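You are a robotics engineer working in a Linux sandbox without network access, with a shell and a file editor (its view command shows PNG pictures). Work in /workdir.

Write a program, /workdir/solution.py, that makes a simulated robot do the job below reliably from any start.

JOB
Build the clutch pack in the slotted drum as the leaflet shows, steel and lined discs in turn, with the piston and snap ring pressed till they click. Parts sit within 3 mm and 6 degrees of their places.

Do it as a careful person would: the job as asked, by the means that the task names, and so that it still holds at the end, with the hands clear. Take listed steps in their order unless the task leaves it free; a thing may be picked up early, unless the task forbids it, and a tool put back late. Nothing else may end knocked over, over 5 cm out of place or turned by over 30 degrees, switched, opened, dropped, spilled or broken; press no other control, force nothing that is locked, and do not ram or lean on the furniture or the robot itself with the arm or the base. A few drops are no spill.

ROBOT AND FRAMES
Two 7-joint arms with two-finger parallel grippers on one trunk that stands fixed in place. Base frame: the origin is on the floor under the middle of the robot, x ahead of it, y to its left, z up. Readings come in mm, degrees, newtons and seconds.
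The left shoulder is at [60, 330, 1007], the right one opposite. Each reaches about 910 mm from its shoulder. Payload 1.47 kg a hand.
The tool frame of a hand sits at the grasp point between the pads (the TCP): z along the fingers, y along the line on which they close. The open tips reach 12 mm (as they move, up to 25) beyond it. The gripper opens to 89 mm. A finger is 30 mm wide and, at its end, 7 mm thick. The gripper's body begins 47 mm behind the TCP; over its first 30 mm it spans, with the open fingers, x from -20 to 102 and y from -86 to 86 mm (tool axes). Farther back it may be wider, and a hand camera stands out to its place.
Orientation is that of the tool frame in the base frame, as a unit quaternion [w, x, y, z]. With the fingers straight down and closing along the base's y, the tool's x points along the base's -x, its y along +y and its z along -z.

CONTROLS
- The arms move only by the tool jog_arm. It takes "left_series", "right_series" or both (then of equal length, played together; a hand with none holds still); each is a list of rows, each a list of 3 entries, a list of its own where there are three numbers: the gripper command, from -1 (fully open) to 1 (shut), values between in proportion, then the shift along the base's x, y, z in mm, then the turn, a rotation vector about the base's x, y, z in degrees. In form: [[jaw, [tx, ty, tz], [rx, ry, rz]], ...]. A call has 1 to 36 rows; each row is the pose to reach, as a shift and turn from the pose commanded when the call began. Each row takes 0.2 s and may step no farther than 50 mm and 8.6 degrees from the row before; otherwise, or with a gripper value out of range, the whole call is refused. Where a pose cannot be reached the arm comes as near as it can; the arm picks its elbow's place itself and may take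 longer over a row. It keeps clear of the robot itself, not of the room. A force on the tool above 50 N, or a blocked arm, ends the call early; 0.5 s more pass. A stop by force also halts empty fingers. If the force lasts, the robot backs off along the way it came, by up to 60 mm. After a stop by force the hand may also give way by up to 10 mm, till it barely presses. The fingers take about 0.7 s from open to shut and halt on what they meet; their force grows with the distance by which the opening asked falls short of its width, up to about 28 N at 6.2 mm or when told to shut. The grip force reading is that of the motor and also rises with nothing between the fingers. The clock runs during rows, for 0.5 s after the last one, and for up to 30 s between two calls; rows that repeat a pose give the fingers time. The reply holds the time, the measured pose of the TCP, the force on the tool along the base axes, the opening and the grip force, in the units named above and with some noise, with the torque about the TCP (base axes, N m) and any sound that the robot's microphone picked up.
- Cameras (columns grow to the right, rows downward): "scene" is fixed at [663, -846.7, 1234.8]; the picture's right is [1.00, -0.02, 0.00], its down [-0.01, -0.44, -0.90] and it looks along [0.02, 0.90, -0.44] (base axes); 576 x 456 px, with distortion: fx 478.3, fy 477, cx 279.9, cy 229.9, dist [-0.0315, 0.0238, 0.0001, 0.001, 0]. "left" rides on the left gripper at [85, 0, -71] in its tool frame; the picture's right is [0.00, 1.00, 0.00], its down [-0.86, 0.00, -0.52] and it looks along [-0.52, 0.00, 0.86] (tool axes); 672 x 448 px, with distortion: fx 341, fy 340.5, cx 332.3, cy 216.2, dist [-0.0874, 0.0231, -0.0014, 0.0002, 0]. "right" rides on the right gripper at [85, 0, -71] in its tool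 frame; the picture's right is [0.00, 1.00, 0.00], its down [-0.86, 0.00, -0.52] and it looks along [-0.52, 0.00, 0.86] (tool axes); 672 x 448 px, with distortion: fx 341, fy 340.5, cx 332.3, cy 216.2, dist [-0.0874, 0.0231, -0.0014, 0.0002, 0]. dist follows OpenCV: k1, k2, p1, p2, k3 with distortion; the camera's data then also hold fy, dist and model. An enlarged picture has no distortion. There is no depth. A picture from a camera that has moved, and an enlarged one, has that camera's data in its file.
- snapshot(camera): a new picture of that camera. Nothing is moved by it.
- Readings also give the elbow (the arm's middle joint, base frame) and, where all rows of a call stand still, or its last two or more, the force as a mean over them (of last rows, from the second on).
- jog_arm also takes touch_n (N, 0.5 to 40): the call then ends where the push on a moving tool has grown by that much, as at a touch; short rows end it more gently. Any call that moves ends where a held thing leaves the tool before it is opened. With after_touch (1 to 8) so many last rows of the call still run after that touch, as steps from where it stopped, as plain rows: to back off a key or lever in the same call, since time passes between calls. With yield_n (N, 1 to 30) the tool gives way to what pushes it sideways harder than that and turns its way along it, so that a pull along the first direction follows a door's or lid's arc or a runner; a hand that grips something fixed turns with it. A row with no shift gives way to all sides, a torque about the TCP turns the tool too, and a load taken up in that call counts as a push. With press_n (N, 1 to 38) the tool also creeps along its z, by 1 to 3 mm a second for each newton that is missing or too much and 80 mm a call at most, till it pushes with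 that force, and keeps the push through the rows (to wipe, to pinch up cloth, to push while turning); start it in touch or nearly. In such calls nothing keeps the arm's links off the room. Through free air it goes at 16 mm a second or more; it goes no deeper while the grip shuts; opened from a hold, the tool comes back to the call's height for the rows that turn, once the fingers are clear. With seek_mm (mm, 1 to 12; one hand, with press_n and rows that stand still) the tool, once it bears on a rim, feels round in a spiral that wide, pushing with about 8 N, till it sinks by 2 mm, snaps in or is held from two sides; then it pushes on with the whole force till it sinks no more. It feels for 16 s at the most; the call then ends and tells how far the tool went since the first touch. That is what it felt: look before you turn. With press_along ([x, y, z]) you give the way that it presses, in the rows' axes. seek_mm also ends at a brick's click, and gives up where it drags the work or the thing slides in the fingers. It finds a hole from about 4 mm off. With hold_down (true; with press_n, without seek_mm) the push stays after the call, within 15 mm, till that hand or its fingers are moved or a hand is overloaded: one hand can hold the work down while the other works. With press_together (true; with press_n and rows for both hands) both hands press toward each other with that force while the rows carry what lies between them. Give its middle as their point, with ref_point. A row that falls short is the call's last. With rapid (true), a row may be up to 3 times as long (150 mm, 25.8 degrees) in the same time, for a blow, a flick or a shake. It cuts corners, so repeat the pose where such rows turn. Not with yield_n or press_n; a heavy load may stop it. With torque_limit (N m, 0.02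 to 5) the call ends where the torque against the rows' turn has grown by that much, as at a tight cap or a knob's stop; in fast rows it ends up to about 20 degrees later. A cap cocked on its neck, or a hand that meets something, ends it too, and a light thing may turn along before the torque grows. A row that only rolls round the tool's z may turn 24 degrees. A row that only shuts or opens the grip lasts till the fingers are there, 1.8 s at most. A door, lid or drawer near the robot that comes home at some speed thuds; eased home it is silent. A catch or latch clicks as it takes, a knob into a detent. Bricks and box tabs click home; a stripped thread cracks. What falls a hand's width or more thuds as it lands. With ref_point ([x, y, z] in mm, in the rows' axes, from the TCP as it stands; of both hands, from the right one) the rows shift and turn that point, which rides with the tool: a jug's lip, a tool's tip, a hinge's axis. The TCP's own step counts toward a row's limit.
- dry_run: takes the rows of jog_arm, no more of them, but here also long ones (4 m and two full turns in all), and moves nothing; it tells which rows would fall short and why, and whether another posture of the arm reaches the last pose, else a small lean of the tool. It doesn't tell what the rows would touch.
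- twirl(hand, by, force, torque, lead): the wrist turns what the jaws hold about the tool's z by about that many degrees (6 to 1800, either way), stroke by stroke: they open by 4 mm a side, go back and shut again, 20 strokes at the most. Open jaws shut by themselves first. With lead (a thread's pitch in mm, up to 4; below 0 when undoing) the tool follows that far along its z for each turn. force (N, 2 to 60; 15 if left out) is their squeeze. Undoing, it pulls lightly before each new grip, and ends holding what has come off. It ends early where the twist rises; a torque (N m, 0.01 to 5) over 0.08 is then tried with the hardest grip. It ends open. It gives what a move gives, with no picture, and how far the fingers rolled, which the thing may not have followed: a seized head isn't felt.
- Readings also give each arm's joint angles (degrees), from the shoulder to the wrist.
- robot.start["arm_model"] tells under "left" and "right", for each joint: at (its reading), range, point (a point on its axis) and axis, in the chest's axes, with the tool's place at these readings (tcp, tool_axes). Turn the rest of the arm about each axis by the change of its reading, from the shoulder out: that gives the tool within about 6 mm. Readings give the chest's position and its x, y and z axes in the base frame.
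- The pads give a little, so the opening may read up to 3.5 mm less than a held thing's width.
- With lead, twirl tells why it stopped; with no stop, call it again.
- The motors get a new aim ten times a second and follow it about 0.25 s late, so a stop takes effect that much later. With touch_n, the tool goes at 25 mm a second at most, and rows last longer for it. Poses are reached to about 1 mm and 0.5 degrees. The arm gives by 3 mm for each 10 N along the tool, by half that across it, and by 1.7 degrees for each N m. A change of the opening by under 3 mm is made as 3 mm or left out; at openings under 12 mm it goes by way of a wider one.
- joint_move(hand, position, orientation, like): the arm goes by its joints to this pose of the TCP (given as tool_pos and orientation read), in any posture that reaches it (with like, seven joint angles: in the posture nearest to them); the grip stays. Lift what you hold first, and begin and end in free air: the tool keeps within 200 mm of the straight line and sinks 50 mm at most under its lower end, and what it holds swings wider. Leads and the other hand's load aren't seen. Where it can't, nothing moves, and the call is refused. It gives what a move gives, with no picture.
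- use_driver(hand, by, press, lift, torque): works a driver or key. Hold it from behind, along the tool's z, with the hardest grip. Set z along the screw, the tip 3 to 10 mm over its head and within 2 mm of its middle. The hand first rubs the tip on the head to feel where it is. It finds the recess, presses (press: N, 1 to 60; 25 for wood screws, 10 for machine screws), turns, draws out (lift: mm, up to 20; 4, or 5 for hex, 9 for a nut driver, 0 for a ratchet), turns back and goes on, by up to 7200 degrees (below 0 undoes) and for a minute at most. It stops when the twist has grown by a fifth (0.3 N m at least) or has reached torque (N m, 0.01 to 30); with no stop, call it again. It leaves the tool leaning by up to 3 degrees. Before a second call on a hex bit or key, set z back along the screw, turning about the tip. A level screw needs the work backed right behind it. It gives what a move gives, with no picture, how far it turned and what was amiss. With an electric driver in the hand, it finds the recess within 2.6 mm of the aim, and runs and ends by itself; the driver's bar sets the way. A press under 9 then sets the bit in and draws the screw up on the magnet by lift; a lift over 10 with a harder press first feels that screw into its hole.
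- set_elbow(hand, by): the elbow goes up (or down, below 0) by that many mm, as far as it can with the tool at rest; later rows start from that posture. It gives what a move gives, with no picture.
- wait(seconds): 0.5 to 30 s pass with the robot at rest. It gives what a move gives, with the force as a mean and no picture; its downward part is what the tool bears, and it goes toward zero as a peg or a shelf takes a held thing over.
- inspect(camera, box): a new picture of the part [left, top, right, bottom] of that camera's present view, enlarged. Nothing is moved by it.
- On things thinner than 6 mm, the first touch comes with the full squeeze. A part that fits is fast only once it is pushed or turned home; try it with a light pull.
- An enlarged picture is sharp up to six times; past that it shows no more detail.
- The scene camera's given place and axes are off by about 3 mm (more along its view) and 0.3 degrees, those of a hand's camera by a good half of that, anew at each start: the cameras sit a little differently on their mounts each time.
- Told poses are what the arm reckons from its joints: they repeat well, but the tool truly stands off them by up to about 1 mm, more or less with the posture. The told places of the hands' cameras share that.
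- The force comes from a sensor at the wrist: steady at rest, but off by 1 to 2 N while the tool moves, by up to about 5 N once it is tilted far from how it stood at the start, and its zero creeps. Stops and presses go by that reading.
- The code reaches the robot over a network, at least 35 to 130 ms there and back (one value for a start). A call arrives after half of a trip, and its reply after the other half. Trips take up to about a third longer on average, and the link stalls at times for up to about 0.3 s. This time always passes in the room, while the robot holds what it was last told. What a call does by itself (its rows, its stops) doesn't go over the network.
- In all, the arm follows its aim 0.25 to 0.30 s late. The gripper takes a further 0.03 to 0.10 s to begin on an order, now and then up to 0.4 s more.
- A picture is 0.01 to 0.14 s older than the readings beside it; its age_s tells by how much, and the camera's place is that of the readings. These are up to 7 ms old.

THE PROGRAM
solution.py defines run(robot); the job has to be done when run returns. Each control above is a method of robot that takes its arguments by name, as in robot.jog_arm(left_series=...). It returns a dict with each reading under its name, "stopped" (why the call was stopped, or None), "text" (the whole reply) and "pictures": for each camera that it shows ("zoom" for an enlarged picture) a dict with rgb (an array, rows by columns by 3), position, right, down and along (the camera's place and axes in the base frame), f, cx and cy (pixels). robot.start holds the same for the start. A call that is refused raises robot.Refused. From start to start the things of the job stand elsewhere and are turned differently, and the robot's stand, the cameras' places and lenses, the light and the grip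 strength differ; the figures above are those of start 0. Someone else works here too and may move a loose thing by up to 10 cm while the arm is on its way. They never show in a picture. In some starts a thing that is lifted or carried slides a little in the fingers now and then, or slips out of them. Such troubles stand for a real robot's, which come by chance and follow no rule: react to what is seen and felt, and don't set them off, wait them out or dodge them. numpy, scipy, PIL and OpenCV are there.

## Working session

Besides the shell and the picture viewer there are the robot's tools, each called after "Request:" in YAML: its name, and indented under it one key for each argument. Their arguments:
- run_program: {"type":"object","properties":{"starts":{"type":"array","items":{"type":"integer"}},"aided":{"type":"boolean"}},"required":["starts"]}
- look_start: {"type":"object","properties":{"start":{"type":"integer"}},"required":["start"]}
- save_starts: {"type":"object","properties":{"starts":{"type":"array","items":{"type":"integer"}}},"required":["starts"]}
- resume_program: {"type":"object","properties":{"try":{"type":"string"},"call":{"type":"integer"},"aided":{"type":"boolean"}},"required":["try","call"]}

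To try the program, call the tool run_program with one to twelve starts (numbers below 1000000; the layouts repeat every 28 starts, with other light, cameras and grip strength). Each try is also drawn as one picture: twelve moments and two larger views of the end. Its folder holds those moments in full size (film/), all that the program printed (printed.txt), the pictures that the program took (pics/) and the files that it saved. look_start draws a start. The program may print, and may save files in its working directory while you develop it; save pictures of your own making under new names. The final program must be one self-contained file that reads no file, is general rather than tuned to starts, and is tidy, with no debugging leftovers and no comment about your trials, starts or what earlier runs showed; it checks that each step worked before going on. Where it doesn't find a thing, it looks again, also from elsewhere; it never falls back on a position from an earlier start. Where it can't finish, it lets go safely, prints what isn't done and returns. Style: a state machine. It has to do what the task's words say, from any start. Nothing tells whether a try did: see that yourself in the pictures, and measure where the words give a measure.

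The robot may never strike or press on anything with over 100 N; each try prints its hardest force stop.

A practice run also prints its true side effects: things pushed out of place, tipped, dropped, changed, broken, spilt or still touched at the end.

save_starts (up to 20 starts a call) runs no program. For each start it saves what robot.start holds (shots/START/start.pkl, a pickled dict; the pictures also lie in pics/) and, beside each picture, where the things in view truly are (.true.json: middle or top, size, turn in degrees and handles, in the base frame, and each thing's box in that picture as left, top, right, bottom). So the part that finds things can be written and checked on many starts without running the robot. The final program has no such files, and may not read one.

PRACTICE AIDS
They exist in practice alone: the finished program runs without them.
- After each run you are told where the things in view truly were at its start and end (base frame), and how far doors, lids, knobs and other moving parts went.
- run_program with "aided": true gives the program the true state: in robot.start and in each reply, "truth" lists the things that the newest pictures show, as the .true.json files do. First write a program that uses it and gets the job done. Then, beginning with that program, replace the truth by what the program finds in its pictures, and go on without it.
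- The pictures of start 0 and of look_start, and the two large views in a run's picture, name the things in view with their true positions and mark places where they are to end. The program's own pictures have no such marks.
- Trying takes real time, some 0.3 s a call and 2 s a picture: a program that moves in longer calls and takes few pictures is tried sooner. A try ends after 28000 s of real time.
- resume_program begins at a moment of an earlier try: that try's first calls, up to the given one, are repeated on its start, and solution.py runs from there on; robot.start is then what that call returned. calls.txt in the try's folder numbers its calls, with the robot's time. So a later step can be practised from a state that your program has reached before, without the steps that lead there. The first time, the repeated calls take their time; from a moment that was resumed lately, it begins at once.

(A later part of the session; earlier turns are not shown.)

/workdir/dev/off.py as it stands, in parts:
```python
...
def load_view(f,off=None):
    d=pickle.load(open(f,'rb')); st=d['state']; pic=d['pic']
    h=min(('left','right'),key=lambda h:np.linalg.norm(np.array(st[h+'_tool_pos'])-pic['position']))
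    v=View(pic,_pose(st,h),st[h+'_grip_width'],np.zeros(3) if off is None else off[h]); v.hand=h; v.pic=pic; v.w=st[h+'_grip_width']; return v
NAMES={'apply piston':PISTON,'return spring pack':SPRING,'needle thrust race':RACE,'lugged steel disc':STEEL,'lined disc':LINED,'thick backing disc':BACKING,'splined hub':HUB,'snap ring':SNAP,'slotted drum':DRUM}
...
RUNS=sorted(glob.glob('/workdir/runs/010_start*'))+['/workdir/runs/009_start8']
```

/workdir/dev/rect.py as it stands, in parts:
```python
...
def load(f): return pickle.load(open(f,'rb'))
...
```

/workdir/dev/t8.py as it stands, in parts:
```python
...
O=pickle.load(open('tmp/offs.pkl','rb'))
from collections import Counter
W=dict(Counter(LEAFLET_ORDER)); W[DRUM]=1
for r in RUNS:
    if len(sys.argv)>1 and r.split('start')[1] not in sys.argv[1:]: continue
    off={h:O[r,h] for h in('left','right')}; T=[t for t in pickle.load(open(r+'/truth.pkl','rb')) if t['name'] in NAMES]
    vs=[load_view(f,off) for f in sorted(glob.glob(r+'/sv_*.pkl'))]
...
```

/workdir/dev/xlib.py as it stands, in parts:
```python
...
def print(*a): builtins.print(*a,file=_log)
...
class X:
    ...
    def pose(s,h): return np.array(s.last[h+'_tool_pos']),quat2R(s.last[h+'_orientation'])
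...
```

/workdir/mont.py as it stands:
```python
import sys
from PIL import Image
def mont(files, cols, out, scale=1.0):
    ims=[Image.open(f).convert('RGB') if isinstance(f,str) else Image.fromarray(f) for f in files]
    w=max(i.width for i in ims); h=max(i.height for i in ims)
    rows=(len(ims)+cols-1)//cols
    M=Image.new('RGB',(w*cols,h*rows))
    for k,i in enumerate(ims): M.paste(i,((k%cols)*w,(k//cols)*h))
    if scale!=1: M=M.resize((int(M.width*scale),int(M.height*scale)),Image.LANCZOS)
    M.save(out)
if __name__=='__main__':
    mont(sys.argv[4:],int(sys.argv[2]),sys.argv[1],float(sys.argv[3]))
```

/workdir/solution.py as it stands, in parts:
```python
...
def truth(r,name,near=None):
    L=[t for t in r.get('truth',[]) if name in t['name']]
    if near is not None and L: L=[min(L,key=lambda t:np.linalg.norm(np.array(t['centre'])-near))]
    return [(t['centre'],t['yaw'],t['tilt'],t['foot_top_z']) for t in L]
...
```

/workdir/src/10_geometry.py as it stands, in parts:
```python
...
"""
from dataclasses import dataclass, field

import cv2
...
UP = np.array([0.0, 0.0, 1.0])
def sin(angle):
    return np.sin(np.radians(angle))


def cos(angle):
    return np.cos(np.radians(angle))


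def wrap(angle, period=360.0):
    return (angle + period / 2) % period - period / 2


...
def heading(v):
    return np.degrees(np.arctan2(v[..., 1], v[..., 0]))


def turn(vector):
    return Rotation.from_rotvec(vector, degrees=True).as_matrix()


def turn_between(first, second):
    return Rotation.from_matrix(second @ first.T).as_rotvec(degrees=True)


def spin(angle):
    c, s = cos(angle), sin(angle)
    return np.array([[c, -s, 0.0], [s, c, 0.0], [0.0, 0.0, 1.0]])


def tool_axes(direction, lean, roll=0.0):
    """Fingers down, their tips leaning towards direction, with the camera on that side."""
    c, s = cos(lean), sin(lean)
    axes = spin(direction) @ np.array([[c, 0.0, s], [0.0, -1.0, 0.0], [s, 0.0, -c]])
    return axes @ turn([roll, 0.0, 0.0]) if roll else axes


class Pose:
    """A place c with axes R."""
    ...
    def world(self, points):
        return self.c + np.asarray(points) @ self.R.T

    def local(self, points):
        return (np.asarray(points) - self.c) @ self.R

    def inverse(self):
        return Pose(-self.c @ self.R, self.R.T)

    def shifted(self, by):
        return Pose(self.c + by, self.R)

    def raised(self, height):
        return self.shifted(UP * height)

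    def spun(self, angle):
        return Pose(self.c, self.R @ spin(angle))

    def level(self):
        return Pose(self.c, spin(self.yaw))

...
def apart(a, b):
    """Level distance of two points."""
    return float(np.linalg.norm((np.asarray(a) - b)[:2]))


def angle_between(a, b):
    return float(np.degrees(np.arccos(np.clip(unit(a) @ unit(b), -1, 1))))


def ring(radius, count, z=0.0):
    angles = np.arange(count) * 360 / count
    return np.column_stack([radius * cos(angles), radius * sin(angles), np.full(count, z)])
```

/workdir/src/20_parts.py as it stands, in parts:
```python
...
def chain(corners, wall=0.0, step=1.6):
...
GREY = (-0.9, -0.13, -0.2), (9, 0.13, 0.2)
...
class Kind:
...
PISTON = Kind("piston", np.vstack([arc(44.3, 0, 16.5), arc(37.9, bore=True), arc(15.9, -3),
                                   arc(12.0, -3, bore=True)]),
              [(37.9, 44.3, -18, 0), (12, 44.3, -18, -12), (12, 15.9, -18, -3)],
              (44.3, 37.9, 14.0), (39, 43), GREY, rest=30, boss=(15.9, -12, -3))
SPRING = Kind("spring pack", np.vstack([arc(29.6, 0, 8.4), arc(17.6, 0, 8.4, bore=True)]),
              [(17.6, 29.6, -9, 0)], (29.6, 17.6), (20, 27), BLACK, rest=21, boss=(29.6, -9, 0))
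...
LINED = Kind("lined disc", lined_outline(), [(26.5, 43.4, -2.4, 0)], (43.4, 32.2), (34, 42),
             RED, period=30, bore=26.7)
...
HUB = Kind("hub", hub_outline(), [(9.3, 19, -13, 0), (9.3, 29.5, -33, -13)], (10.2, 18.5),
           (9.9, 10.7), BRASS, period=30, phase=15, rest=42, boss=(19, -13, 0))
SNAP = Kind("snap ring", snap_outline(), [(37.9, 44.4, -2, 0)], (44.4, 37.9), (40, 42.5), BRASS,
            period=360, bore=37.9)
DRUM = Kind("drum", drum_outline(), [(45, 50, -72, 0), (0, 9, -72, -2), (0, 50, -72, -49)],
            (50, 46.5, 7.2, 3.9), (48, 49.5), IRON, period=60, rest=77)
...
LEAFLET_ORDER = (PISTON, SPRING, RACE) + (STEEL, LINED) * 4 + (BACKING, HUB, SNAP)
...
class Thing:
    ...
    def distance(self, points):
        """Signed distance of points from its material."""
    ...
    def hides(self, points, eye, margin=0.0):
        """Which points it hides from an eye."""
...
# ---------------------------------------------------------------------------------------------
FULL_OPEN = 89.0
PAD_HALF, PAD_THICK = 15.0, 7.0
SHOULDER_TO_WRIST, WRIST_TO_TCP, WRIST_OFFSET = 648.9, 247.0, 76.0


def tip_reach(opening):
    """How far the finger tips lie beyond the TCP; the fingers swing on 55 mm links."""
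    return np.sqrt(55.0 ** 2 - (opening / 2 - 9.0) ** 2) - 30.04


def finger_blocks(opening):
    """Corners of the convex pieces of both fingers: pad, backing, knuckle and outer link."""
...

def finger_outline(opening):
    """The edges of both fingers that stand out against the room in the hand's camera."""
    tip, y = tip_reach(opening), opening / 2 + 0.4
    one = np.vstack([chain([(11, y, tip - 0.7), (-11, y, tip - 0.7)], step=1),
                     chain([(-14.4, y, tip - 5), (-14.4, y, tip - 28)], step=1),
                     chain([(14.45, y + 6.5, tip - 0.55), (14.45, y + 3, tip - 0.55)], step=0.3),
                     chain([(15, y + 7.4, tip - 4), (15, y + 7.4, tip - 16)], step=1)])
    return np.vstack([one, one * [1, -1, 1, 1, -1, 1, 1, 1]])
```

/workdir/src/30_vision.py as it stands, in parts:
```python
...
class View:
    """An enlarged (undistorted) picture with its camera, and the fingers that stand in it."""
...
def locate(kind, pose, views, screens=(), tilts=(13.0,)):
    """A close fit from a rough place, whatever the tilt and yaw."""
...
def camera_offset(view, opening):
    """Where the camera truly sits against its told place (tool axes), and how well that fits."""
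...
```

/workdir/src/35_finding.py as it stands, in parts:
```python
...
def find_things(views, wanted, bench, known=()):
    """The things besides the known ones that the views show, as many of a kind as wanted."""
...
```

```bash
cd /workdir && cat $(ls -d runs/0*_start0 | tail -1)/log.txt | cut -c1-900
```

```text
[0. 0. 0.] 1 0 {} err [-0.3  0.2  0.4] [-0.14  0.13  0.19] [0.1, 0.2, 0.1] 7.4
[0. 0. 0.] 1 0 {} err [-0.3  0.2  0.4] [-0.14  0.13  0.19] [0.1, 0.2, 0.0] 8.3
[0. 0. 0.] 1 0 {} err [-0.3  0.2  0.4] [-0.14  0.13  0.19] [0.1, 0.2, 0.1] 9.2
[0. 0. 0.] 1 4 {} err [-0.3  0.2  0.4] [-0.14  0.13  0.19] [0.1, 0.2, 0.0] 10.9
[0.5 0.  0. ] 1 0 {} err [0.2 0.1 0.6] [-0.14  0.13  0.19] [0.0, 0.2, 0.1] 11.8
[0.5 0.  0. ] 1 0 {} err [-0.5  0.1  0.6] [-0.14  0.13  0.19] [0.1, 0.2, -0.1] 12.6
[-0.5  0.   0. ] 1 0 {} err [0.1 0.1 0.6] [-0.14  0.13  0.19] [0.1, 0.2, 0.1] 13.5
[0.  0.5 0. ] 1 0 {} err [ 0.1 -0.4  0.6] [-0.14  0.13  0.19] [0.1, 0.3, 0.1] 14.3
[0.  0.5 0. ] 1 0 {} err [0.1 0.1 0.3] [-0.14  0.13  0.19] [0.0, 0.2, 0.0] 15.2
[ 0.   0.  -0.5] 1 0 {} err [-0.2  0.  -0.3] [-0.14  0.13  0.19] [0.0, 0.2, 0.0] 16.0
[ 0.   0.  -0.5] 1 0 {} err [-0.2 -0.1  0.4] [-0.14  0.13  0.19] [-0.1, 0.3, 0.1] 16.9
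[0.  0.  0.3] 1 0 {} err [-0.1  0.   0.1] [-0.14  0.13  0.19] [0.0, 0.2, 0.1] 17.7
[  0.   0. -20.] 4 0 {} err [ 0.4 -0.1 -0. ] [-0.14  0.13  0.19] [-0.1, 0.2, 0.2] 19.1
[ 0.  0. 20.] 4 0 {} err [-0.3 -0.1  0.4] [-0.14  0.13  0.19] [-0.1, 0.2, 0.0] 20.6
[  0.   0. -20.] 4 0 {} err [ 0.   0.  -0.2] [-0.14  0.13  0.19] [-0.1, 0.4, 0.3] 22.0
[ 0.  0. 20.] 4 0 {} err [-0.2  0.  -0.1] [-0.14  0.13  0.19] [-0.1, 0.3, 0.0] 23.5
[  0.   0. -20.] 4 0 {} err [-0.1  0.  -0.5] [-0.14  0.13  0.19] [0.0, 0.2, 0.3] 24.9
[ 0.  0. 20.] 4 0 {} err [0.  0.  0.1] [-0.14  0.13  0.19] [0.3, -0.1, 0.2] 26.4
[  0.   0. -20.] 4 4 {} err [ 0.   0.  -0.1] [-0.14  0.13  0.19] [0.0, 0.1, 0.2] 28.6
[ 0.  0. 20.] 4 4 {} err [ 0.1  0.2 -0.3] [-0.14  0.13  0.19] [0.0, 0.2, 0.1] 30.8
[  0.   0. -20.] 4 0 {'touch_n': 4} err [0.1 0.1 0.1] [-0.14  0.13  0.19] [0.0, 0.1, 0.2] 32.3
[ 0.  0. 20.] 4 0 {'touch_n': 4} err [-0.1  0.2  0.4] [-0.14  0.13  0.19] [0.1, 0.2, 0.1] 33.7
[  0.   0. -20.] 4 0 {'touch_n': 4} err [ 0.   0.4 -0.3] [-0.14  0.13  0.19] [0.1, 0.0, 0.1] 35.2
[ 0.  0. 20.] 4 0 {'touch_n': 4} err [ 0.   0.3 -0.1] [-0.14  0.13  0.19] [0.0, 0.2, -0.1] 36.6
[-100.  100.    0.] 8 0 {} err [ 0.  -0.4  0.2] [-0.26  0.02  0.04] [-0.1, 0.3, 0.1] 38.9
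[ 100. -100.    0.] 8 0 {} err [ 0.3 -0.1  0.8] [-0.05 -0.01  0.21] [0.0, -0.2, 0.7] 41.1
time: 42.7
left_tool_pos: [739.9, 50.8, 899.3]
left_orientation: [0.035, 0.965, -0.212, 0.152]
left_force: [0.0, 0.3, 0.0]
left_mean force: [-0.08, 0.23, 0.0]
left_moment: [-0.04, 0.0, -0.04]
left_grip_width: 89.0
left_finger_force: 0.0
left_joint angles: [21.3, 44.3, 1.2, 69.8, 0.2, 47.9, -3.0]
left_elbow: [285.1, 241.1, 1179.8]
right_tool_pos: [450.0, -400.2, 1049.8]
right_orientation: [-0.002, 0.991, 0.002, 0.131]
right_force: [-0.7, 0.6, -0.7]
right_mean force: [-0.54, 0.5, -0.69]
right_moment: [-0.09, -0.15, -0.02]
right_grip_width: 89.0
right_finger_force: 0.1
right_joint angles: [-24.4, -28.4, 10.3, 134.0, 10.3, 59.7, -19.0]
right_elbow: [-21.9, -283.1, 1288.9]
chest position: [-0.0, 0.0, 1006.9]
chest axes: [[1.0, 0.0, 0.0], [0.0, 1.0, 0.0], [0.0, 0.0, 1.0]]
{'position': array([ 312.3,  235.8, 1140.2]), 'right': array([-6.e-04,  1.e+00, -3.e-04]), 'down': array([8.556e-01, 7.000e-04, 5.176e-01]), 'along': array([ 0.5176, -0.    , -0.8556]), 'f': 341.0, 'cx': 332.3, 'cy': 216.2, 'fy': 340.5, 'dist': array([-0.0874,  0.0231, -0.0014,  0.0002,  0.    ]), 'model': 'radial', 'age_s': 0.029, 'rgb': (448, 672, 3)} ['scene', 'right', 'left']
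[[-175.0, 175.0], [-116.0, 118.0], [-175.0, 175.0], [-3.0, 181.0], [-175.0, 175.0], [-95.0, 178.0], [-175.0, 175.0]]
```

```bash
cd /workdir && python3 - <<'EOF'
s=open('src/20_parts.py').read()
def rep(a,b):
    global s
    assert a in s,a
    s=s.replace(a,b)
rep('''FULL_OPEN = 89.0
PAD_HALF, PAD_THICK = 15.0, 7.0
SHOULDER_TO_WRIST, WRIST_TO_TCP, WRIST_OFFSET = 648.9, 247.0, 76.0
''','''FULL_OPEN = 89.0
PAD_HALF, PAD_THICK = 15.0, 7.3
CAMERA_PLACE = np.array([85.0, 0.0, -71.0])
CLEAR_SIGHT = np.array([-0.35, 0.0, 0.937])     # a line of sight that passes the fingers
SHOULDERS = {"left": np.array([60.0, 330.0, 1007.0]), "right": np.array([60.0, -330.0, 1007.0])}
WRIST_TO_TCP, WRIST_OFFSET, FULL_STRETCH = 247.0, 76.0, 645.0
''')
rep('''def finger_outline(opening):''','''@cache
def hand_points(opening):
    """Points along the edges of the fingers and of the gripper's body."""
    body = np.array([(x, y, -47.0) for x in (-20, 102) for y in (-45, 45)])
    edges = [(a, b) for a, b in combinations(body, 2)]
    for block in finger_blocks(opening):
        near, far = np.split(block, 2)
        edges += [*zip(near, far), *zip(near, np.roll(near, 1, 0)), *zip(far, np.roll(far, 1, 0))]
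    steps = [2.5 if max(a[2], b[2]) > -5 else 6.0 for a, b in edges]
    return np.vstack([np.linspace(a, b, 2 + int(np.linalg.norm(b - a) / step))
                      for (a, b), step in zip(edges, steps)])


def finger_outline(opening):''')
rep("(15, y + 7.4, tip - 4), (15, y + 7.4, tip - 16)","(15, y + 7.4, tip - 4), (15, y + 7.4, tip - 16)")
open('src/20_parts.py','w').write(s)
s=open('src/10_geometry.py').read()
rep("from dataclasses import dataclass, field\n","from collections import Counter\nfrom dataclasses import dataclass, field\nfrom functools import cache\nfrom itertools import combinations\n")
open('src/10_geometry.py','w').write(s)
EOF
cat > src/40_station.py <<'EOF'
# ---------------------------------------------------------------------------------------------
# The station: the drum with its kit trays. Its frame sits in the middle of the drum's rim, with
# x away from the robot.
# ---------------------------------------------------------------------------------------------
BENCH_HEIGHT = 750.0
BENCH_TOP, TRAY_TOP, RAIL_TOP = -77.0, -72.5, -65.0
SLOT_HALF, SLOT_FLOOR = 8.4, -34.0
TRAYS = [(-58.5, 280, 119.5, 189), (-58.5, -280, 119.5, 189), (-155, 0, 35, 76)]
RAIL_PAIRS = [(x, y, 16 if (x, y) == (10, -410) else 26, 42)     # middle, half gap, half length
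              for x in (-125, 10) for y in (-410, -280, -150, 150, 280, 410)]
RAIL_PAIRS += [(-155, 38, 17, 28), (-155, -42, 9, 18)]
BLOCKS = np.array([(*tray, TRAY_TOP) for tray in TRAYS] + [(0, 0, 41, 73, RAIL_TOP)]
                  + [(x + side * gap, y, 2.5, half, RAIL_TOP)
                     for x, y, gap, half in RAIL_PAIRS for side in (-1, 1)])
KIT = Kind("trays", np.vstack([chain([(x + i * a, y + j * b, TRAY_TOP) for i, j in
                                      ((-1, -1), (1, -1), (1, 1), (-1, 1), (-1, -1))], step=8)
                               for x, y, a, b in TRAYS]),
           [(0, 300, -200, -100)], (), (), GREY, period=180)
SEAT_TOPS = [-31.0, -34.0, -30.0] + [-28.6 + 2.4 * k for k in range(8)] + [-7.8, 3.0, -5.8]


class Station:
    def __init__(self, drum, views):
        frame = Pose(drum.pose.c, spin(wrap(drum.pose.yaw, 60 ) - np.copysign(30, wrap(drum.pose.yaw, 60))))
        trays = fit(KIT, frame, views, (5, 3, 1.5, 0.8), free="xyw")
        self.frame = Pose(frame.c, trays.R) if apart(trays.c, frame.c) < 4 else frame
        self.drum = Thing(DRUM, self.frame.spun(-90))
        self.stack = []

    def clearance(self, points, things=()):
        """Least distance of points from the bench, the trays, the drum, the stack and things."""
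        p = self.frame.local(points)
        low, high = p.min(0), p.max(0)
        nearest = low[2] - BENCH_TOP
        near = np.all(np.abs(BLOCKS[:, :2] - (low + high)[:2] / 2)
                      < BLOCKS[:, 2:4] + (high - low)[:2] / 2 + 10, 1)
        deep = p[p[:, 2] < RAIL_TOP + 10]
        if len(deep) and near.any():
            blocks = BLOCKS[near, None]
            gaps = np.dstack([np.abs(deep[:, :2] - blocks[..., :2]) - blocks[..., 2:4],
                              deep[:, 2] - blocks[..., 4]])
            nearest = min(nearest, np.min(np.linalg.norm(np.maximum(gaps, 0), axis=2)
                                          + np.minimum(gaps.max(2), 0)))
        radius = np.hypot(p[:, 0], p[:, 1])
        if radius.min() < DRUM.radius + 10:
            in_slot = np.min([SLOT_HALF - radius * sin(np.abs(wrap(heading(p) + 90, 60))),
                              p[:, 2] - SLOT_FLOOR, radius - 20], 0)
            nearest = min(nearest, np.maximum(self.drum.distance(points), in_slot).min())
        middle = points.mean(0)
        for thing in (*self.stack, *things):
            if apart(thing.pose.c, middle) < 130:
                nearest = min(nearest, thing.distance(points).min())
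        return float(nearest)

    def seat(self):
        """Where the next part goes."""
        step = len(self.stack)
        return self.drum.pose.raised(SEAT_TOPS[step]).spun(LEAFLET_ORDER[step].phase)

    def free_rails(self, kind, things):
        """Places on the trays' rails where a part could be set down."""
        places = [Pose(self.frame.world([x, y, RAIL_TOP + kind.height]), self.drum.pose.R)
                  for x, y, gap, _ in RAIL_PAIRS if 0.45 < gap / kind.radius < 0.7]
        return [place for place in places
                if all(apart(place.c, t.pose.c) > kind.radius + t.kind.radius + 10 for t in things)]


def lies_on(upper, lower):
    rim = lower.pose.world(np.vstack([ring(r, 72, top) for r0, r1, _, top in lower.kind.solids
                                      for r in (r0 + 1, r1 - 1)]))
    return upper.hides(rim, upper.pose.c + 2000 * UP).sum() > 2


EOF
cat > src/50_planning.py <<'EOF'
# ---------------------------------------------------------------------------------------------
# Planning: every choice has a cost, which is infinite where it can't be done
# ---------------------------------------------------------------------------------------------
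HOVER = 14.0        # of a carried part or the finger tips over the drum's rim


@dataclass
class Grasp:
    side: str
    tool: Pose          # in the part's frame
    passing: float      # opening with which the fingers come and go
    meeting: float      # opening at which they meet the part
    holding: float      # opening to ask for
    cost: float = 0.0


def stretch(side, tool):
    """Distance from the shoulder to the wrist."""
    x, y, z = tool.local(SHOULDERS[side])
    return np.hypot(z + WRIST_TO_TCP, np.hypot(x, y) - WRIST_OFFSET)


def reach_cost(side, tool, rise):
    longest = max(stretch(side, tool), stretch(side, tool.raised(rise)))
    direction = heading(tool.R[:, 0])
    if longest > FULL_STRETCH or abs(direction) > 88 or tool.R[2, 2] > -cos(48):
        return np.inf
    twist = direction - heading(tool.c - SHOULDERS[side])
    return (max(longest - FULL_STRETCH + 15, 0) / 15) ** 2 + (twist / 70) ** 2


def room_cost(clearance):
    return 3 * np.exp(-clearance / 0.8) if clearance > 0.25 else np.inf


def with_low_corner_at(x, z, lean, opening):
    """The tool's pose, leaning towards x, with the low corners of its finger tips at x and z."""
    axes = tool_axes(0, lean)
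    return Pose(np.array([x, 0, z]) - axes @ [-PAD_HALF, 0, tip_reach(opening)], axes)


def spread_grasps(kind, side, lean):
    slope = max(np.tan(np.radians(lean)), 1e-6)
    for depth in (2.0, 3, 4, 5, 6, 7, 8, 9):
        near, far = -depth * slope, min(2 * PAD_HALF * cos(lean), depth / slope)
        half = (far - near) / 2
        if kind is LINED:
            if half < 10:
                continue
            across = min(25.2, np.sqrt(30.3 ** 2 - half ** 2))
        else:
            across = np.sqrt(kind.bore ** 2 - half ** 2)
        meeting = round(2 * (across - PAD_THICK))
        high_corner = depth - 2 * PAD_HALF * sin(lean)
        cost = 0.5 * np.clip(3 - high_corner, 0, 4) + 0.6 * max(5.5 - depth, 0) ** 2
        yield Grasp(side, with_low_corner_at(-half - near, -depth, lean, meeting),
                    meeting - 6, meeting, meeting + 8, cost), half


def pinch_grasps(kind, side, lean):
    radius, bottom, top = kind.boss
    meeting = round(2 * radius)
    for inset in (PAD_HALF * cos(lean), 10.0, 6.5):
        for depth in np.arange(2.5, -bottom + 3):
            length = min(depth - inset * np.tan(np.radians(lean)), -bottom) + top
            if length > 1.8:
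                cost = 12 / length - 0.05 * inset
                yield Grasp(side, with_low_corner_at(-inset, -depth, lean, meeting),
                            meeting + (4 if kind is SPRING else 8), meeting, 0.0, cost), 0.0


def directions(kind, half):
    """Turns of the hand about a part's axis with which both fingers find something to hold."""
    if kind is LINED:
        return range(15, 360, 30)
    corner = np.degrees(np.arcsin(half / kind.radius))
    return [a for a in range(0, 360, 10)
            if kind is not SNAP or all(abs(wrap(a + 90 + k * corner, 180)) > 17 for k in (-1, 1))]


def plan_release(station, kind, grasp, held, seat, things):
    """The best pose of the tool in which to let a held part go over a seat, with cost and drop."""
    greatest_drop = 0 if kind in (PISTON, HUB) else 16 if kind.bore else 8
    in_drum = apart(seat.c, station.frame.c) < 5
    yaws = np.arange(0, 360, kind.period if kind.period and in_drum else 10)
    rise = station.frame.c[2] + HOVER + kind.height - seat.c[2]
    tools = [seat.spun(yaw) @ held.inverse() for yaw in yaws]
    points = np.vstack([hand_points(grasp.meeting), hand_points(grasp.passing)])
    best = np.inf, None, 0.0
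    for cost, tool in sorted(((reach_cost(grasp.side, tool, rise), tool) for tool in tools),
                             key=lambda option: option[0]):
        drop = 0.0
        while drop <= greatest_drop and cost + 0.1 * drop < best[0]:
            room = station.clearance(tool.raised(drop).world(points), things)
            if cost + 0.1 * drop + room_cost(room) < best[0]:
                best = cost + 0.1 * drop + room_cost(room), tool.raised(drop), drop
            drop += max(1.0, np.floor(-room))
    return best


def plan_grasp(station, thing, seat, things, sides=tuple(SHOULDERS), spurned=()):
    """The best grasp with which a hand can take a part and put it on a seat, or None."""
    kind, options = thing.kind, []
    for side in sides:
        for lean in range(0, 42, 2):
            for grasp, half in (spread_grasps if kind.bore else pinch_grasps)(kind, side, lean):
                for direction in directions(kind, half):
                    tool = Pose(np.zeros(3), spin(direction)) @ grasp.tool
                    cost = reach_cost(side, thing.pose @ tool, 70)
                    if cost < np.inf:
                        options.append((cost + grasp.cost + 0.06 * lean, direction, tool, grasp))
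    best, releases = None, {}
    for cost, direction, tool, grasp in sorted(options, key=lambda option: option[0]):
        if best is not None and cost >= best.cost:
            break
        key = id(grasp), direction % (kind.period or 10)
        if key not in releases:
            releases[key] = plan_release(station, kind, grasp, tool.inverse(), seat, things)[0]
        cost += releases[key]
        if cost >= (np.inf if best is None else best.cost):
            continue
        at = thing.pose @ tool
        cost += 4 * sum(angle_between(at.R[:, 0], old.R[:, 0]) < 12 for old in spurned)
        passing, meeting = at.world(hand_points(grasp.passing)), at.world(hand_points(grasp.meeting))
        cost += room_cost(min(station.clearance(np.vstack([passing, meeting]), things),
                              thing.distance(passing).min()))
        if cost < (np.inf if best is None else best.cost):
            best = Grasp(grasp.side, tool, grasp.passing, grasp.meeting, grasp.holding, cost)
    return best


EOF
cat > dev/t12.py <<'EOF'
exec(open('/workdir/dev/off.py').read())
O=pickle.load(open('tmp/offs.pkl','rb')); F=pickle.load(open('tmp/fits.pkl','rb'))
W=dict(Counter(LEAFLET_ORDER)); W[DRUM]=1
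K={k.name:k for k in NAMES.values()}
cf='tmp/scenes.pkl'
if not os.path.exists(cf):
    S={}
    for r in RUNS:
        off={h:O[r,h] for h in('left','right')}; vs=[load_view(f,off) for f in sorted(glob.glob(r+'/sv_*.pkl'))]
        th=find_things(vs,W,750)
        for t in th:
            for rr,n,c,R in F[t.kind.name]:
                if rr==r and np.linalg.norm(c-t.pose.c)<10: t.pose=Pose(c,R)
        st=Station([t for t in th if t.kind is DRUM][0],vs); print(r,st.frame.c,st.frame.yaw)
        S[r]=[(t.kind.name,t.pose.c,t.pose.R) for t in th]
    pickle.dump(S,open(cf,'wb'))
S=pickle.load(open(cf,'rb'))
for r in RUNS:
    if len(sys.argv)>1 and r.split('start')[1] not in sys.argv[1:]: continue
    th=[Thing(K[n],Pose(c,R)) for n,c,R in S[r]]; drum=[t for t in th if t.kind is DRUM][0]; th.remove(drum)
    st=Station(drum,[]); out=[]; t0=time.time()
    for kind in LEAFLET_ORDER:
        c=[t for t in th if t.kind is kind]; seat=st.seat()
        if c:
            t=c[0]; th.remove(t); up=[u for u in th if lies_on(u,t)]
            for u in up: u.pose=st.free_rails(u.kind,[x for x in th if x is not u])[0]
            g=plan_grasp(st,t,seat,th)
            if g is None: out.append(f'{kind.name[:4]} NONE {st.frame.local(t.pose.c).round()} t{t.pose.tilt:.0f}')
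            else:
                c2,tool,drop=plan_release(st,kind,g,g.tool.inverse(),seat,th)
                d=-g.tool.world([-15,0,tip_reach(g.meeting)])[2]
                out.append(f"{kind.name[:4]}{'*' if up else ''} {g.side[0]} l{np.degrees(np.arccos(-g.tool.R[2,2])):.0f} d{d:.0f} a{heading((t.pose@g.tool).R[:,0]):.0f} h{drop:.0f} c{g.cost:.0f}")
        st.stack.append(Thing(kind,seat))
    print(r[-7:],f'{time.time()-t0:.0f}s',*out,sep='|',flush=True)
EOF
timeout 570 python3 dev/t12.py 1 8
```

```text
/workdir/runs/010_start1 [745.66  49.27 826.55] 0.052521595561295153
/workdir/runs/010_start10 [744.67 -49.77 827.09] 0.49413075148137725
/workdir/runs/010_start11 [745.2  -50.42 828.12] -0.27039816913387127
/workdir/runs/010_start12 [745.82 -49.96 826.5 ] 0.024891491653543533
/workdir/runs/010_start13 [744.98 -50.26 825.82] -0.41620215335021754
/workdir/runs/010_start2 [745.44 -49.09 826.47] 0.46357583040423844
/workdir/runs/010_start3 [744.31 -49.75 828.6 ] -0.03779425207642752
/workdir/runs/010_start4 [744.84 -50.05 825.63] 0.44717611543501934
/workdir/runs/010_start5 [745.28   0.65 827.02] 0.1838101183468346
/workdir/runs/010_start6 [744.87 -49.52 826.46] 0.0693501895802709
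/workdir/runs/010_start7 [744.59 -48.99 827.52] -0.20193038274258765
/workdir/runs/010_start9 [745.75 -49.3  827.85] 0.06374548910963221
/workdir/runs/009_start8 [ 744.95 -149.38  826.49] 0.27949840669814197
_start1|38s|pist l l8 d10 a-0 h0 c2|spri NONE [-156.   40.  -56.] t1|thru l l8 d6 a-85 h5 c4|stee l l8 d7 a3 h8 c2|line r l22 d7 a8 h7 c5|stee l l8 d7 a8 h8 c2|line r l22 d7 a14 h5 c5|stee l l10 d5 a-2 h6 c4|line r l22 d7 a12 h5 c5|line r l22 d7 a17 h5 c5|back l l8 d6 a82 h5 c3|hub r l20 d10 a-7 h0 c3|snap r l24 d3 a51 h5 c10
_start8|45s|pist l l30 d10 a-9 h0 c7|spri r l0 d4 a50 h8 c5|thru r l2 d4 a85 h3 c4|stee r l6 d6 a6 h7 c2|line r l22 d7 a-9 h7 c5|stee r l2 d6 a88 h7 c3|line r l22 d7 a-17 h5 c5|stee l l36 d5 a-58 h6 c5|line r l22 d7 a18 h5 c5|line NONE [ -16. -169.  -64.] t11|back l l36 d5 a9 h5 c5|hub r l8 d10 a-20 h0 c2|snap r l2 d5 a-2 h7 c1
```

```bash
cd /workdir && cat > src/60_hand.py <<'EOF'
# ---------------------------------------------------------------------------------------------
# An arm with its gripper and camera
# ---------------------------------------------------------------------------------------------
class Hand:
    def __init__(self, robot, side):
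        self.robot, self.side = robot, side
        self.read(robot.start)
        self.aim, self.opening = self.pose, self.width
        self.lens = robot.start["pictures"].get(side) or robot.snapshot(camera=side)["pictures"][side]
        self.mount = self.pose.inverse() @ Pose(self.lens["position"], np.column_stack(
            [self.lens[key] for key in ("right", "down", "along")]))
        self.offset = np.zeros(3)

    def read(self, reply):
        w, x, y, z = reply[self.side + "_orientation"]
        self.pose = Pose(reply[self.side + "_tool_pos"], Rotation.from_quat([x, y, z, w]).as_matrix())
        self.force = np.array(reply[self.side + "_force"])
        self.width = reply[self.side + "_grip_width"]
        self.text, self.stopped = reply["text"], reply.get("stopped")

    def swing_to(self, goal):
        """Goes to a pose by the joints, ending with the elbow up and the wrist untwisted."""
        x, y, z, w = Rotation.from_matrix(goal.R).as_quat()
        self.read(self.robot.joint_move(hand=self.side, position=goal.c.tolist(),
                                        orientation=[w, x, y, z], like=[0, 0, 0, 100, 0, 70, 0]))
        self.aim = self.pose

    def play(self, poses, **options):
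        jaw = float(np.clip(1 - 2 * self.opening / FULL_OPEN, -1, 1))
        rows = [[jaw, (pose.c - self.aim.c).tolist(), turn_between(self.aim.R, pose.R).tolist()]
                for pose in poses]
        self.read(self.robot.jog_arm(**{self.side + "_series": rows}, **options))
        astray = (np.linalg.norm(self.pose.c - poses[-1].c) > 1.5
                  or np.linalg.norm(turn_between(self.pose.R, poses[-1].R)) > 1.0)
        self.aim = self.pose if self.stopped or astray else poses[-1]
        return not self.stopped

    def move(self, *goals, pace=45.0, **options):
        """Eases from pose to pose, at most pace mm to a row. Tells whether nothing stopped it."""
        poses, last = [], self.aim
        for goal in goals:
            shift, rotation = goal.c - last.c, turn_between(last.R, goal.R)
            count = int(1.5 * max(np.linalg.norm(shift) / pace, np.linalg.norm(rotation) / 8)) + 1
            for share in np.arange(1, count + 1) / count:
                share = share * share * (3 - 2 * share)
                poses.append(Pose(last.c + share * shift, turn(share * rotation) @ last.R))
            last = goal
        poses.append(last)
        return all(self.play(poses[k:k + 36], **options) for k in range(0, len(poses), 36))

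    def set_opening(self, opening):
        self.opening = opening
        self.play([self.aim])

    def press(self, force, rows=5):
        """Pushes straight down with a force, and tells whether something clicked."""
        self.play([self.aim] * rows, press_n=force, press_along=[0, 0, -1])
        self.aim = self.pose
        return "click" in self.text

    def picture(self, box):
        rows, columns = self.lens["rgb"].shape[:2]
        box = np.clip(np.round(box), 0, [columns, rows] * 2).astype(int).tolist()
        return self.robot.inspect(camera=self.side, box=box)["pictures"]["zoom"]

    def look(self, point, radius, opening=None):
        """An enlarged view of what lies within a radius of a point."""
        p = (self.pose @ self.mount).local(point)
        rays = p[:2] / p[2] + np.array([[-1], [1]]) * radius / p[2]
        rays = rays * (1 + self.lens["dist"][0] * np.minimum(rays ** 2, 1))
        box = (self.lens["f"] * rays + [self.lens["cx"], self.lens["cy"]]).ravel()
        return View(self.picture(box), self.pose, opening or self.width, self.offset)

    def calibrate(self):
        """Finds where the camera sits from the open fingers in its picture."""
        picture = self.picture([140, 220, 530, 448])
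        offset, quality = camera_offset(View(picture, self.pose, self.width), self.width)
        if quality > 0.85:
            self.offset = offset
        return quality > 0.85

    def pose_to_see(self, point, distance, lean=22):
        """A pose in reach from which the camera looks down on a point."""
        direction = heading(point - SHOULDERS[self.side])
        for lean in range(lean, 60, 3):
            axes = tool_axes(direction, lean)
            pose = Pose(point - axes @ (CAMERA_PLACE + distance * CLEAR_SIGHT), axes)
            if stretch(self.side, pose) < FULL_STRETCH - 10:
                break
        return pose


EOF
cat > dev/e7.py <<'EOF'
import builtins
_log=open('log.txt','w',buffering=1)
def print(*a): builtins.print(*a,file=_log)
np.set_printoptions(precision=1,suppress=True,linewidth=170)
NAMES={'apply piston':PISTON,'return spring pack':SPRING,'needle thrust race':RACE,'lugged steel disc':STEEL,'lined disc':LINED,'thick backing disc':BACKING,'splined hub':HUB,'snap ring':SNAP}
def run(robot):
    H={s:Hand(robot,s) for s in SHOULDERS}
    for s,h in H.items():
        h.swing_to(Pose([600,np.sign(SHOULDERS[s][1])*330,1000],tool_axes(0,30))); print(h.calibrate(),h.offset)
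    T=[t for t in robot.start['truth'] if t['name'] in NAMES]
    for kind,side in((STEEL,'left'),(LINED,'right'),(SNAP,'right')):
        h=H[side]; c=[t for t in T if NAMES[t['name']] is kind and t['tilt']==0 and abs(t['centre'][0]-620)<3 and not any(u is not t and apart(u['centre'],np.array(t['centre']))<85 for u in T)]
        if not c: continue
        P=np.array(c[0]['centre'])+[0,0,1.]; print(kind.name,P)
        h.opening=89; h.move(h.aim.raised(60),h.pose_to_see(P,200)); t=locate(kind,Pose(P),[h.look(P,60)]); home=t.pose.level(); home.c[2]=762+kind.height
        for lean,depth in ((0,5),(10,8),(16,9),(16,6),(22,9),(22,7),(22,4),(30,9),(30,5),(36,8),(0,3),(12,3)):
            gs=[(g,half) for g,half in spread_grasps(kind,side,lean) if abs(g.tool.world([-15,0,tip_reach(g.meeting)])[2]+depth)<.1]
            if not gs: continue
            g,half=gs[0]; a=min(directions(kind,half),key=lambda a:abs(wrap(a+t.pose.yaw)))
            G=Pose([0,0,0],spin(a))@g.tool; p=t.pose.level(); p.c[2]=home.c[2]; at=p@G
            h.opening=g.passing; h.move(at.raised(30)); ok=h.move(at,touch_n=4); h.set_opening(g.holding)
            h.move(h.aim.raised(25),pace=10)
            def inhand():
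                e=h.pose@G.inverse(); v=h.look(e.c,55,g.meeting+3); x=locate(kind,e,[v],tilts=(8,)); d=e.inverse()@x.pose
                d=Pose([0,0,0],spin(-a))@d@Pose([0,0,0],spin(a))
                return x,f"{d.c} {turn_between(np.eye(3),d.R)[:2]} {wrap(d.yaw,kind.period):.1f} s{x.score:.2f}"
            x,s1=inhand()
            h.play([h.aim.shifted(np.array(d)) for d in ([0,0,30],[0,0,30],[0,0,0],[0,0,0],[0,0,30],[0,0,30],[0,0,0],[0,0,0],[0,30,0],[0,0,0],[30,0,0],[0,0,0],[0,0,0])]); st=h.stopped
            x,s2=inhand()
            print(f'l{lean} d{depth} half {half:.0f} ok {ok}',s1,'|',s2,st or '')
            if x.pose.c[2]>775:
                goal=Pose(home.c,x.pose.level().R).raised(1.5)@(h.pose.inverse()@x.pose).inverse(); h.move(goal.raised(15)); h.move(goal,touch_n=4)
            h.set_opening(g.passing); h.move(h.aim.raised(45)); t=locate(kind,home,[h.look(home.c,65)])
            if t.pose.tilt>4 or t.score<.45: print('lost',t.pose.c,t.pose.tilt,t.score); break
        h.move(h.aim.raised(120))
EOF
cat > dev/mk2.sh <<'EOF'
#!/bin/bash
cd /workdir; cat src/[1-6]*.py dev/$1 > solution.py
EOF
sh dev/mk2.sh e7.py; python3 -c "import solution"; python3 - <<'EOF'
import pickle,glob
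for r in sorted(glob.glob('/workdir/runs/010_start*')):
    T=pickle.load(open(r+'/truth.pkl','rb')); print(r[-7:],[(t['name'][:5],t['centre'][1]) for t in T if abs(t['centre'][0]-620)<3 and t['tilt']==0 and t['size'][0]>80])
EOF
```

```text
_start1 [('lugge', 200.0), ('lined', -204.0)]
start10 [('lugge', 100.0), ('lugge', 230.0)]
start11 [('lugge', 100.0), ('lugge', 230.0), ('lined', -329.0)]
start12 [('lugge', 100.0), ('lugge', 238.0)]
start13 [('lined', -207.0), ('lugge', 230.0)]
_start2 [('lugge', 100.0), ('lugge', 230.0), ('lined', -339.0), ('thick', 374.0), ('snap ', -460.0)]
_start3 [('lugge', 100.0), ('lined', -192.0), ('lugge', 230.0), ('lined', -330.0), ('thick', 359.0)]
_start4 [('lugge', 100.0), ('lined', -200.0), ('lugge', 228.0)]
_start5 [('lugge', 150.0), ('lugge', 279.0), ('lined', -272.0), ('thick', 426.0)]
_start6 [('lugge', 101.0), ('lined', -200.0), ('lugge', 227.0), ('snap ', -467.0)]
_start7 [('lugge', 100.0), ('lined', -200.0), ('lugge', 230.0), ('snap ', -454.0)]
_start9 [('lined', -200.0), ('lugge', 230.0), ('thick', 360.0), ('snap ', -458.0)]
```

Request:
run_program:
  starts: [6,9]
  aided: true

```text
start 6: the program ran to its end; ended at 453 s after 369 calls; force stops 0; side effects: none; picture: runs/013_start6/film.png
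truly, at the start (base frame, mm): return spring pack middle [590.0, -12.0, 766.0], turned -90.0 degrees; needle thrust race middle [590.0, -92.0, 764.0], turned -90.0 degrees; lugged steel disc middle [619.0, 101.0, 763.0], turned -58.0 degrees; lined disc middle [620.0, -200.0, 763.0], turned -87.0 degrees; lugged steel disc middle [774.0, 86.0, 761.0], turned -68.0 degrees; lined disc middle [755.0, -200.0, 763.0], turned -95.0 degrees; lugged steel disc middle [622.0, 227.0, 763.0], turned -51.0 degrees; lined disc middle [613.0, -337.0, 763.0], turned -86.0 degrees; lugged steel disc middle [755.0, 230.0, 763.0], turned -62.0 degrees; lined disc middle [754.0, -338.0, 763.0], turned -87.0 degrees; thick backing disc middle [628.0, 372.0, 764.0], turned -58.0 degrees; splined hub middle [746.0, -447.0, 778.0], turned -140.0 degrees; apply piston middle [627.0, 277.0, 772.0], turned 149.0 degrees; snap ring middle [619.0, -467.0, 763.0], turned -84.0 degrees; slotted drum middle [745.0, -50.0, 791.0], turned -90.0 degrees
truly, at the end (base frame, mm): return spring pack middle [590.0, -12.0, 766.0], turned -90.0 degrees; needle thrust race middle [590.0, -92.0, 764.0], turned -90.0 degrees; lugged steel disc middle [610.0, 99.0, 763.0], turned -59.0 degrees; lined disc middle [619.0, -198.0, 763.0], turned -88.0 degrees; lugged steel disc middle [774.0, 86.0, 761.0], turned -68.0 degrees; lined disc middle [755.0, -200.0, 763.0], turned -95.0 degrees; lugged steel disc middle [622.0, 227.0, 763.0], turned -51.0 degrees; lined disc middle [613.0, -337.0, 763.0], turned -86.0 degrees; lugged steel disc middle [755.0, 230.0, 763.0], turned -62.0 degrees; lined disc middle [754.0, -338.0, 763.0], turned -87.0 degrees; thick backing disc middle [628.0, 372.0, 764.0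], turned -58.0 degrees; splined hub middle [746.0, -447.0, 778.0], turned -140.0 degrees; apply piston middle [627.0, 277.0, 772.0], turned 149.0 degrees; snap ring middle [614.0, -477.0, 762.0], turned -86.0 degrees; slotted drum middle [745.0, -50.0, 791.0], turned -90.0 degrees; leaflet middle [996.0, -6.0, 883.0], turned -98.0 degrees

start 9: the program ran to its end; ended at 389 s after 321 calls; force stops 0; side effects: none; picture: runs/013_start9/film.png
truly, at the start (base frame, mm): return spring pack middle [590.0, -21.0, 766.0], turned -90.0 degrees; needle thrust race middle [590.0, -92.0, 764.0], turned -90.0 degrees; lugged steel disc middle [603.0, 101.0, 763.0], turned -57.0 degrees; lined disc middle [620.0, -200.0, 763.0], turned -87.0 degrees; lugged steel disc middle [745.0, 124.0, 762.0], turned -82.0 degrees; lined disc middle [757.0, -210.0, 763.0], turned -101.0 degrees; lugged steel disc middle [620.0, 230.0, 763.0], turned -54.0 degrees; lined disc middle [628.0, -336.0, 763.0], turned -83.0 degrees; lugged steel disc middle [767.0, 273.0, 764.0], turned -61.0 degrees; lined disc middle [747.0, -327.0, 763.0], turned -89.0 degrees; thick backing disc middle [620.0, 360.0, 764.0], turned -60.0 degrees; splined hub middle [760.0, -459.0, 778.0], turned 18.0 degrees; apply piston middle [857.0, 282.0, 762.0], turned -160.0 degrees; snap ring middle [622.0, -458.0, 763.0], turned -93.0 degrees
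truly, at the end (base frame, mm): return spring pack middle [590.0, -21.0, 766.0], turned -90.0 degrees; needle thrust race middle [590.0, -92.0, 764.0], turned -90.0 degrees; lugged steel disc middle [603.0, 101.0, 763.0], turned -57.0 degrees; lined disc middle [621.0, -200.0, 763.0], turned -87.0 degrees; lugged steel disc middle [745.0, 124.0, 762.0], turned -82.0 degrees; lined disc middle [757.0, -210.0, 763.0], turned -101.0 degrees; lugged steel disc middle [621.0, 228.0, 763.0], turned -59.0 degrees; lined disc middle [628.0, -336.0, 763.0], turned -83.0 degrees; lugged steel disc middle [767.0, 273.0, 764.0], turned -61.0 degrees; lined disc middle [747.0, -327.0, 763.0], turned -89.0 degrees; thick backing disc middle [620.0, 360.0, 764.0], turned -60.0 degrees; splined hub middle [760.0, -459.0, 778.0], turned 18.0 degrees; apply piston middle [857.0, 282.0, 762.0], turned -160.0 degrees; snap ring middle [617.0, -449.0, 763.0], turned -93.0 degrees; slotted drum middle [745.0, -50.0, 791.0], turned -90.0 degrees
```

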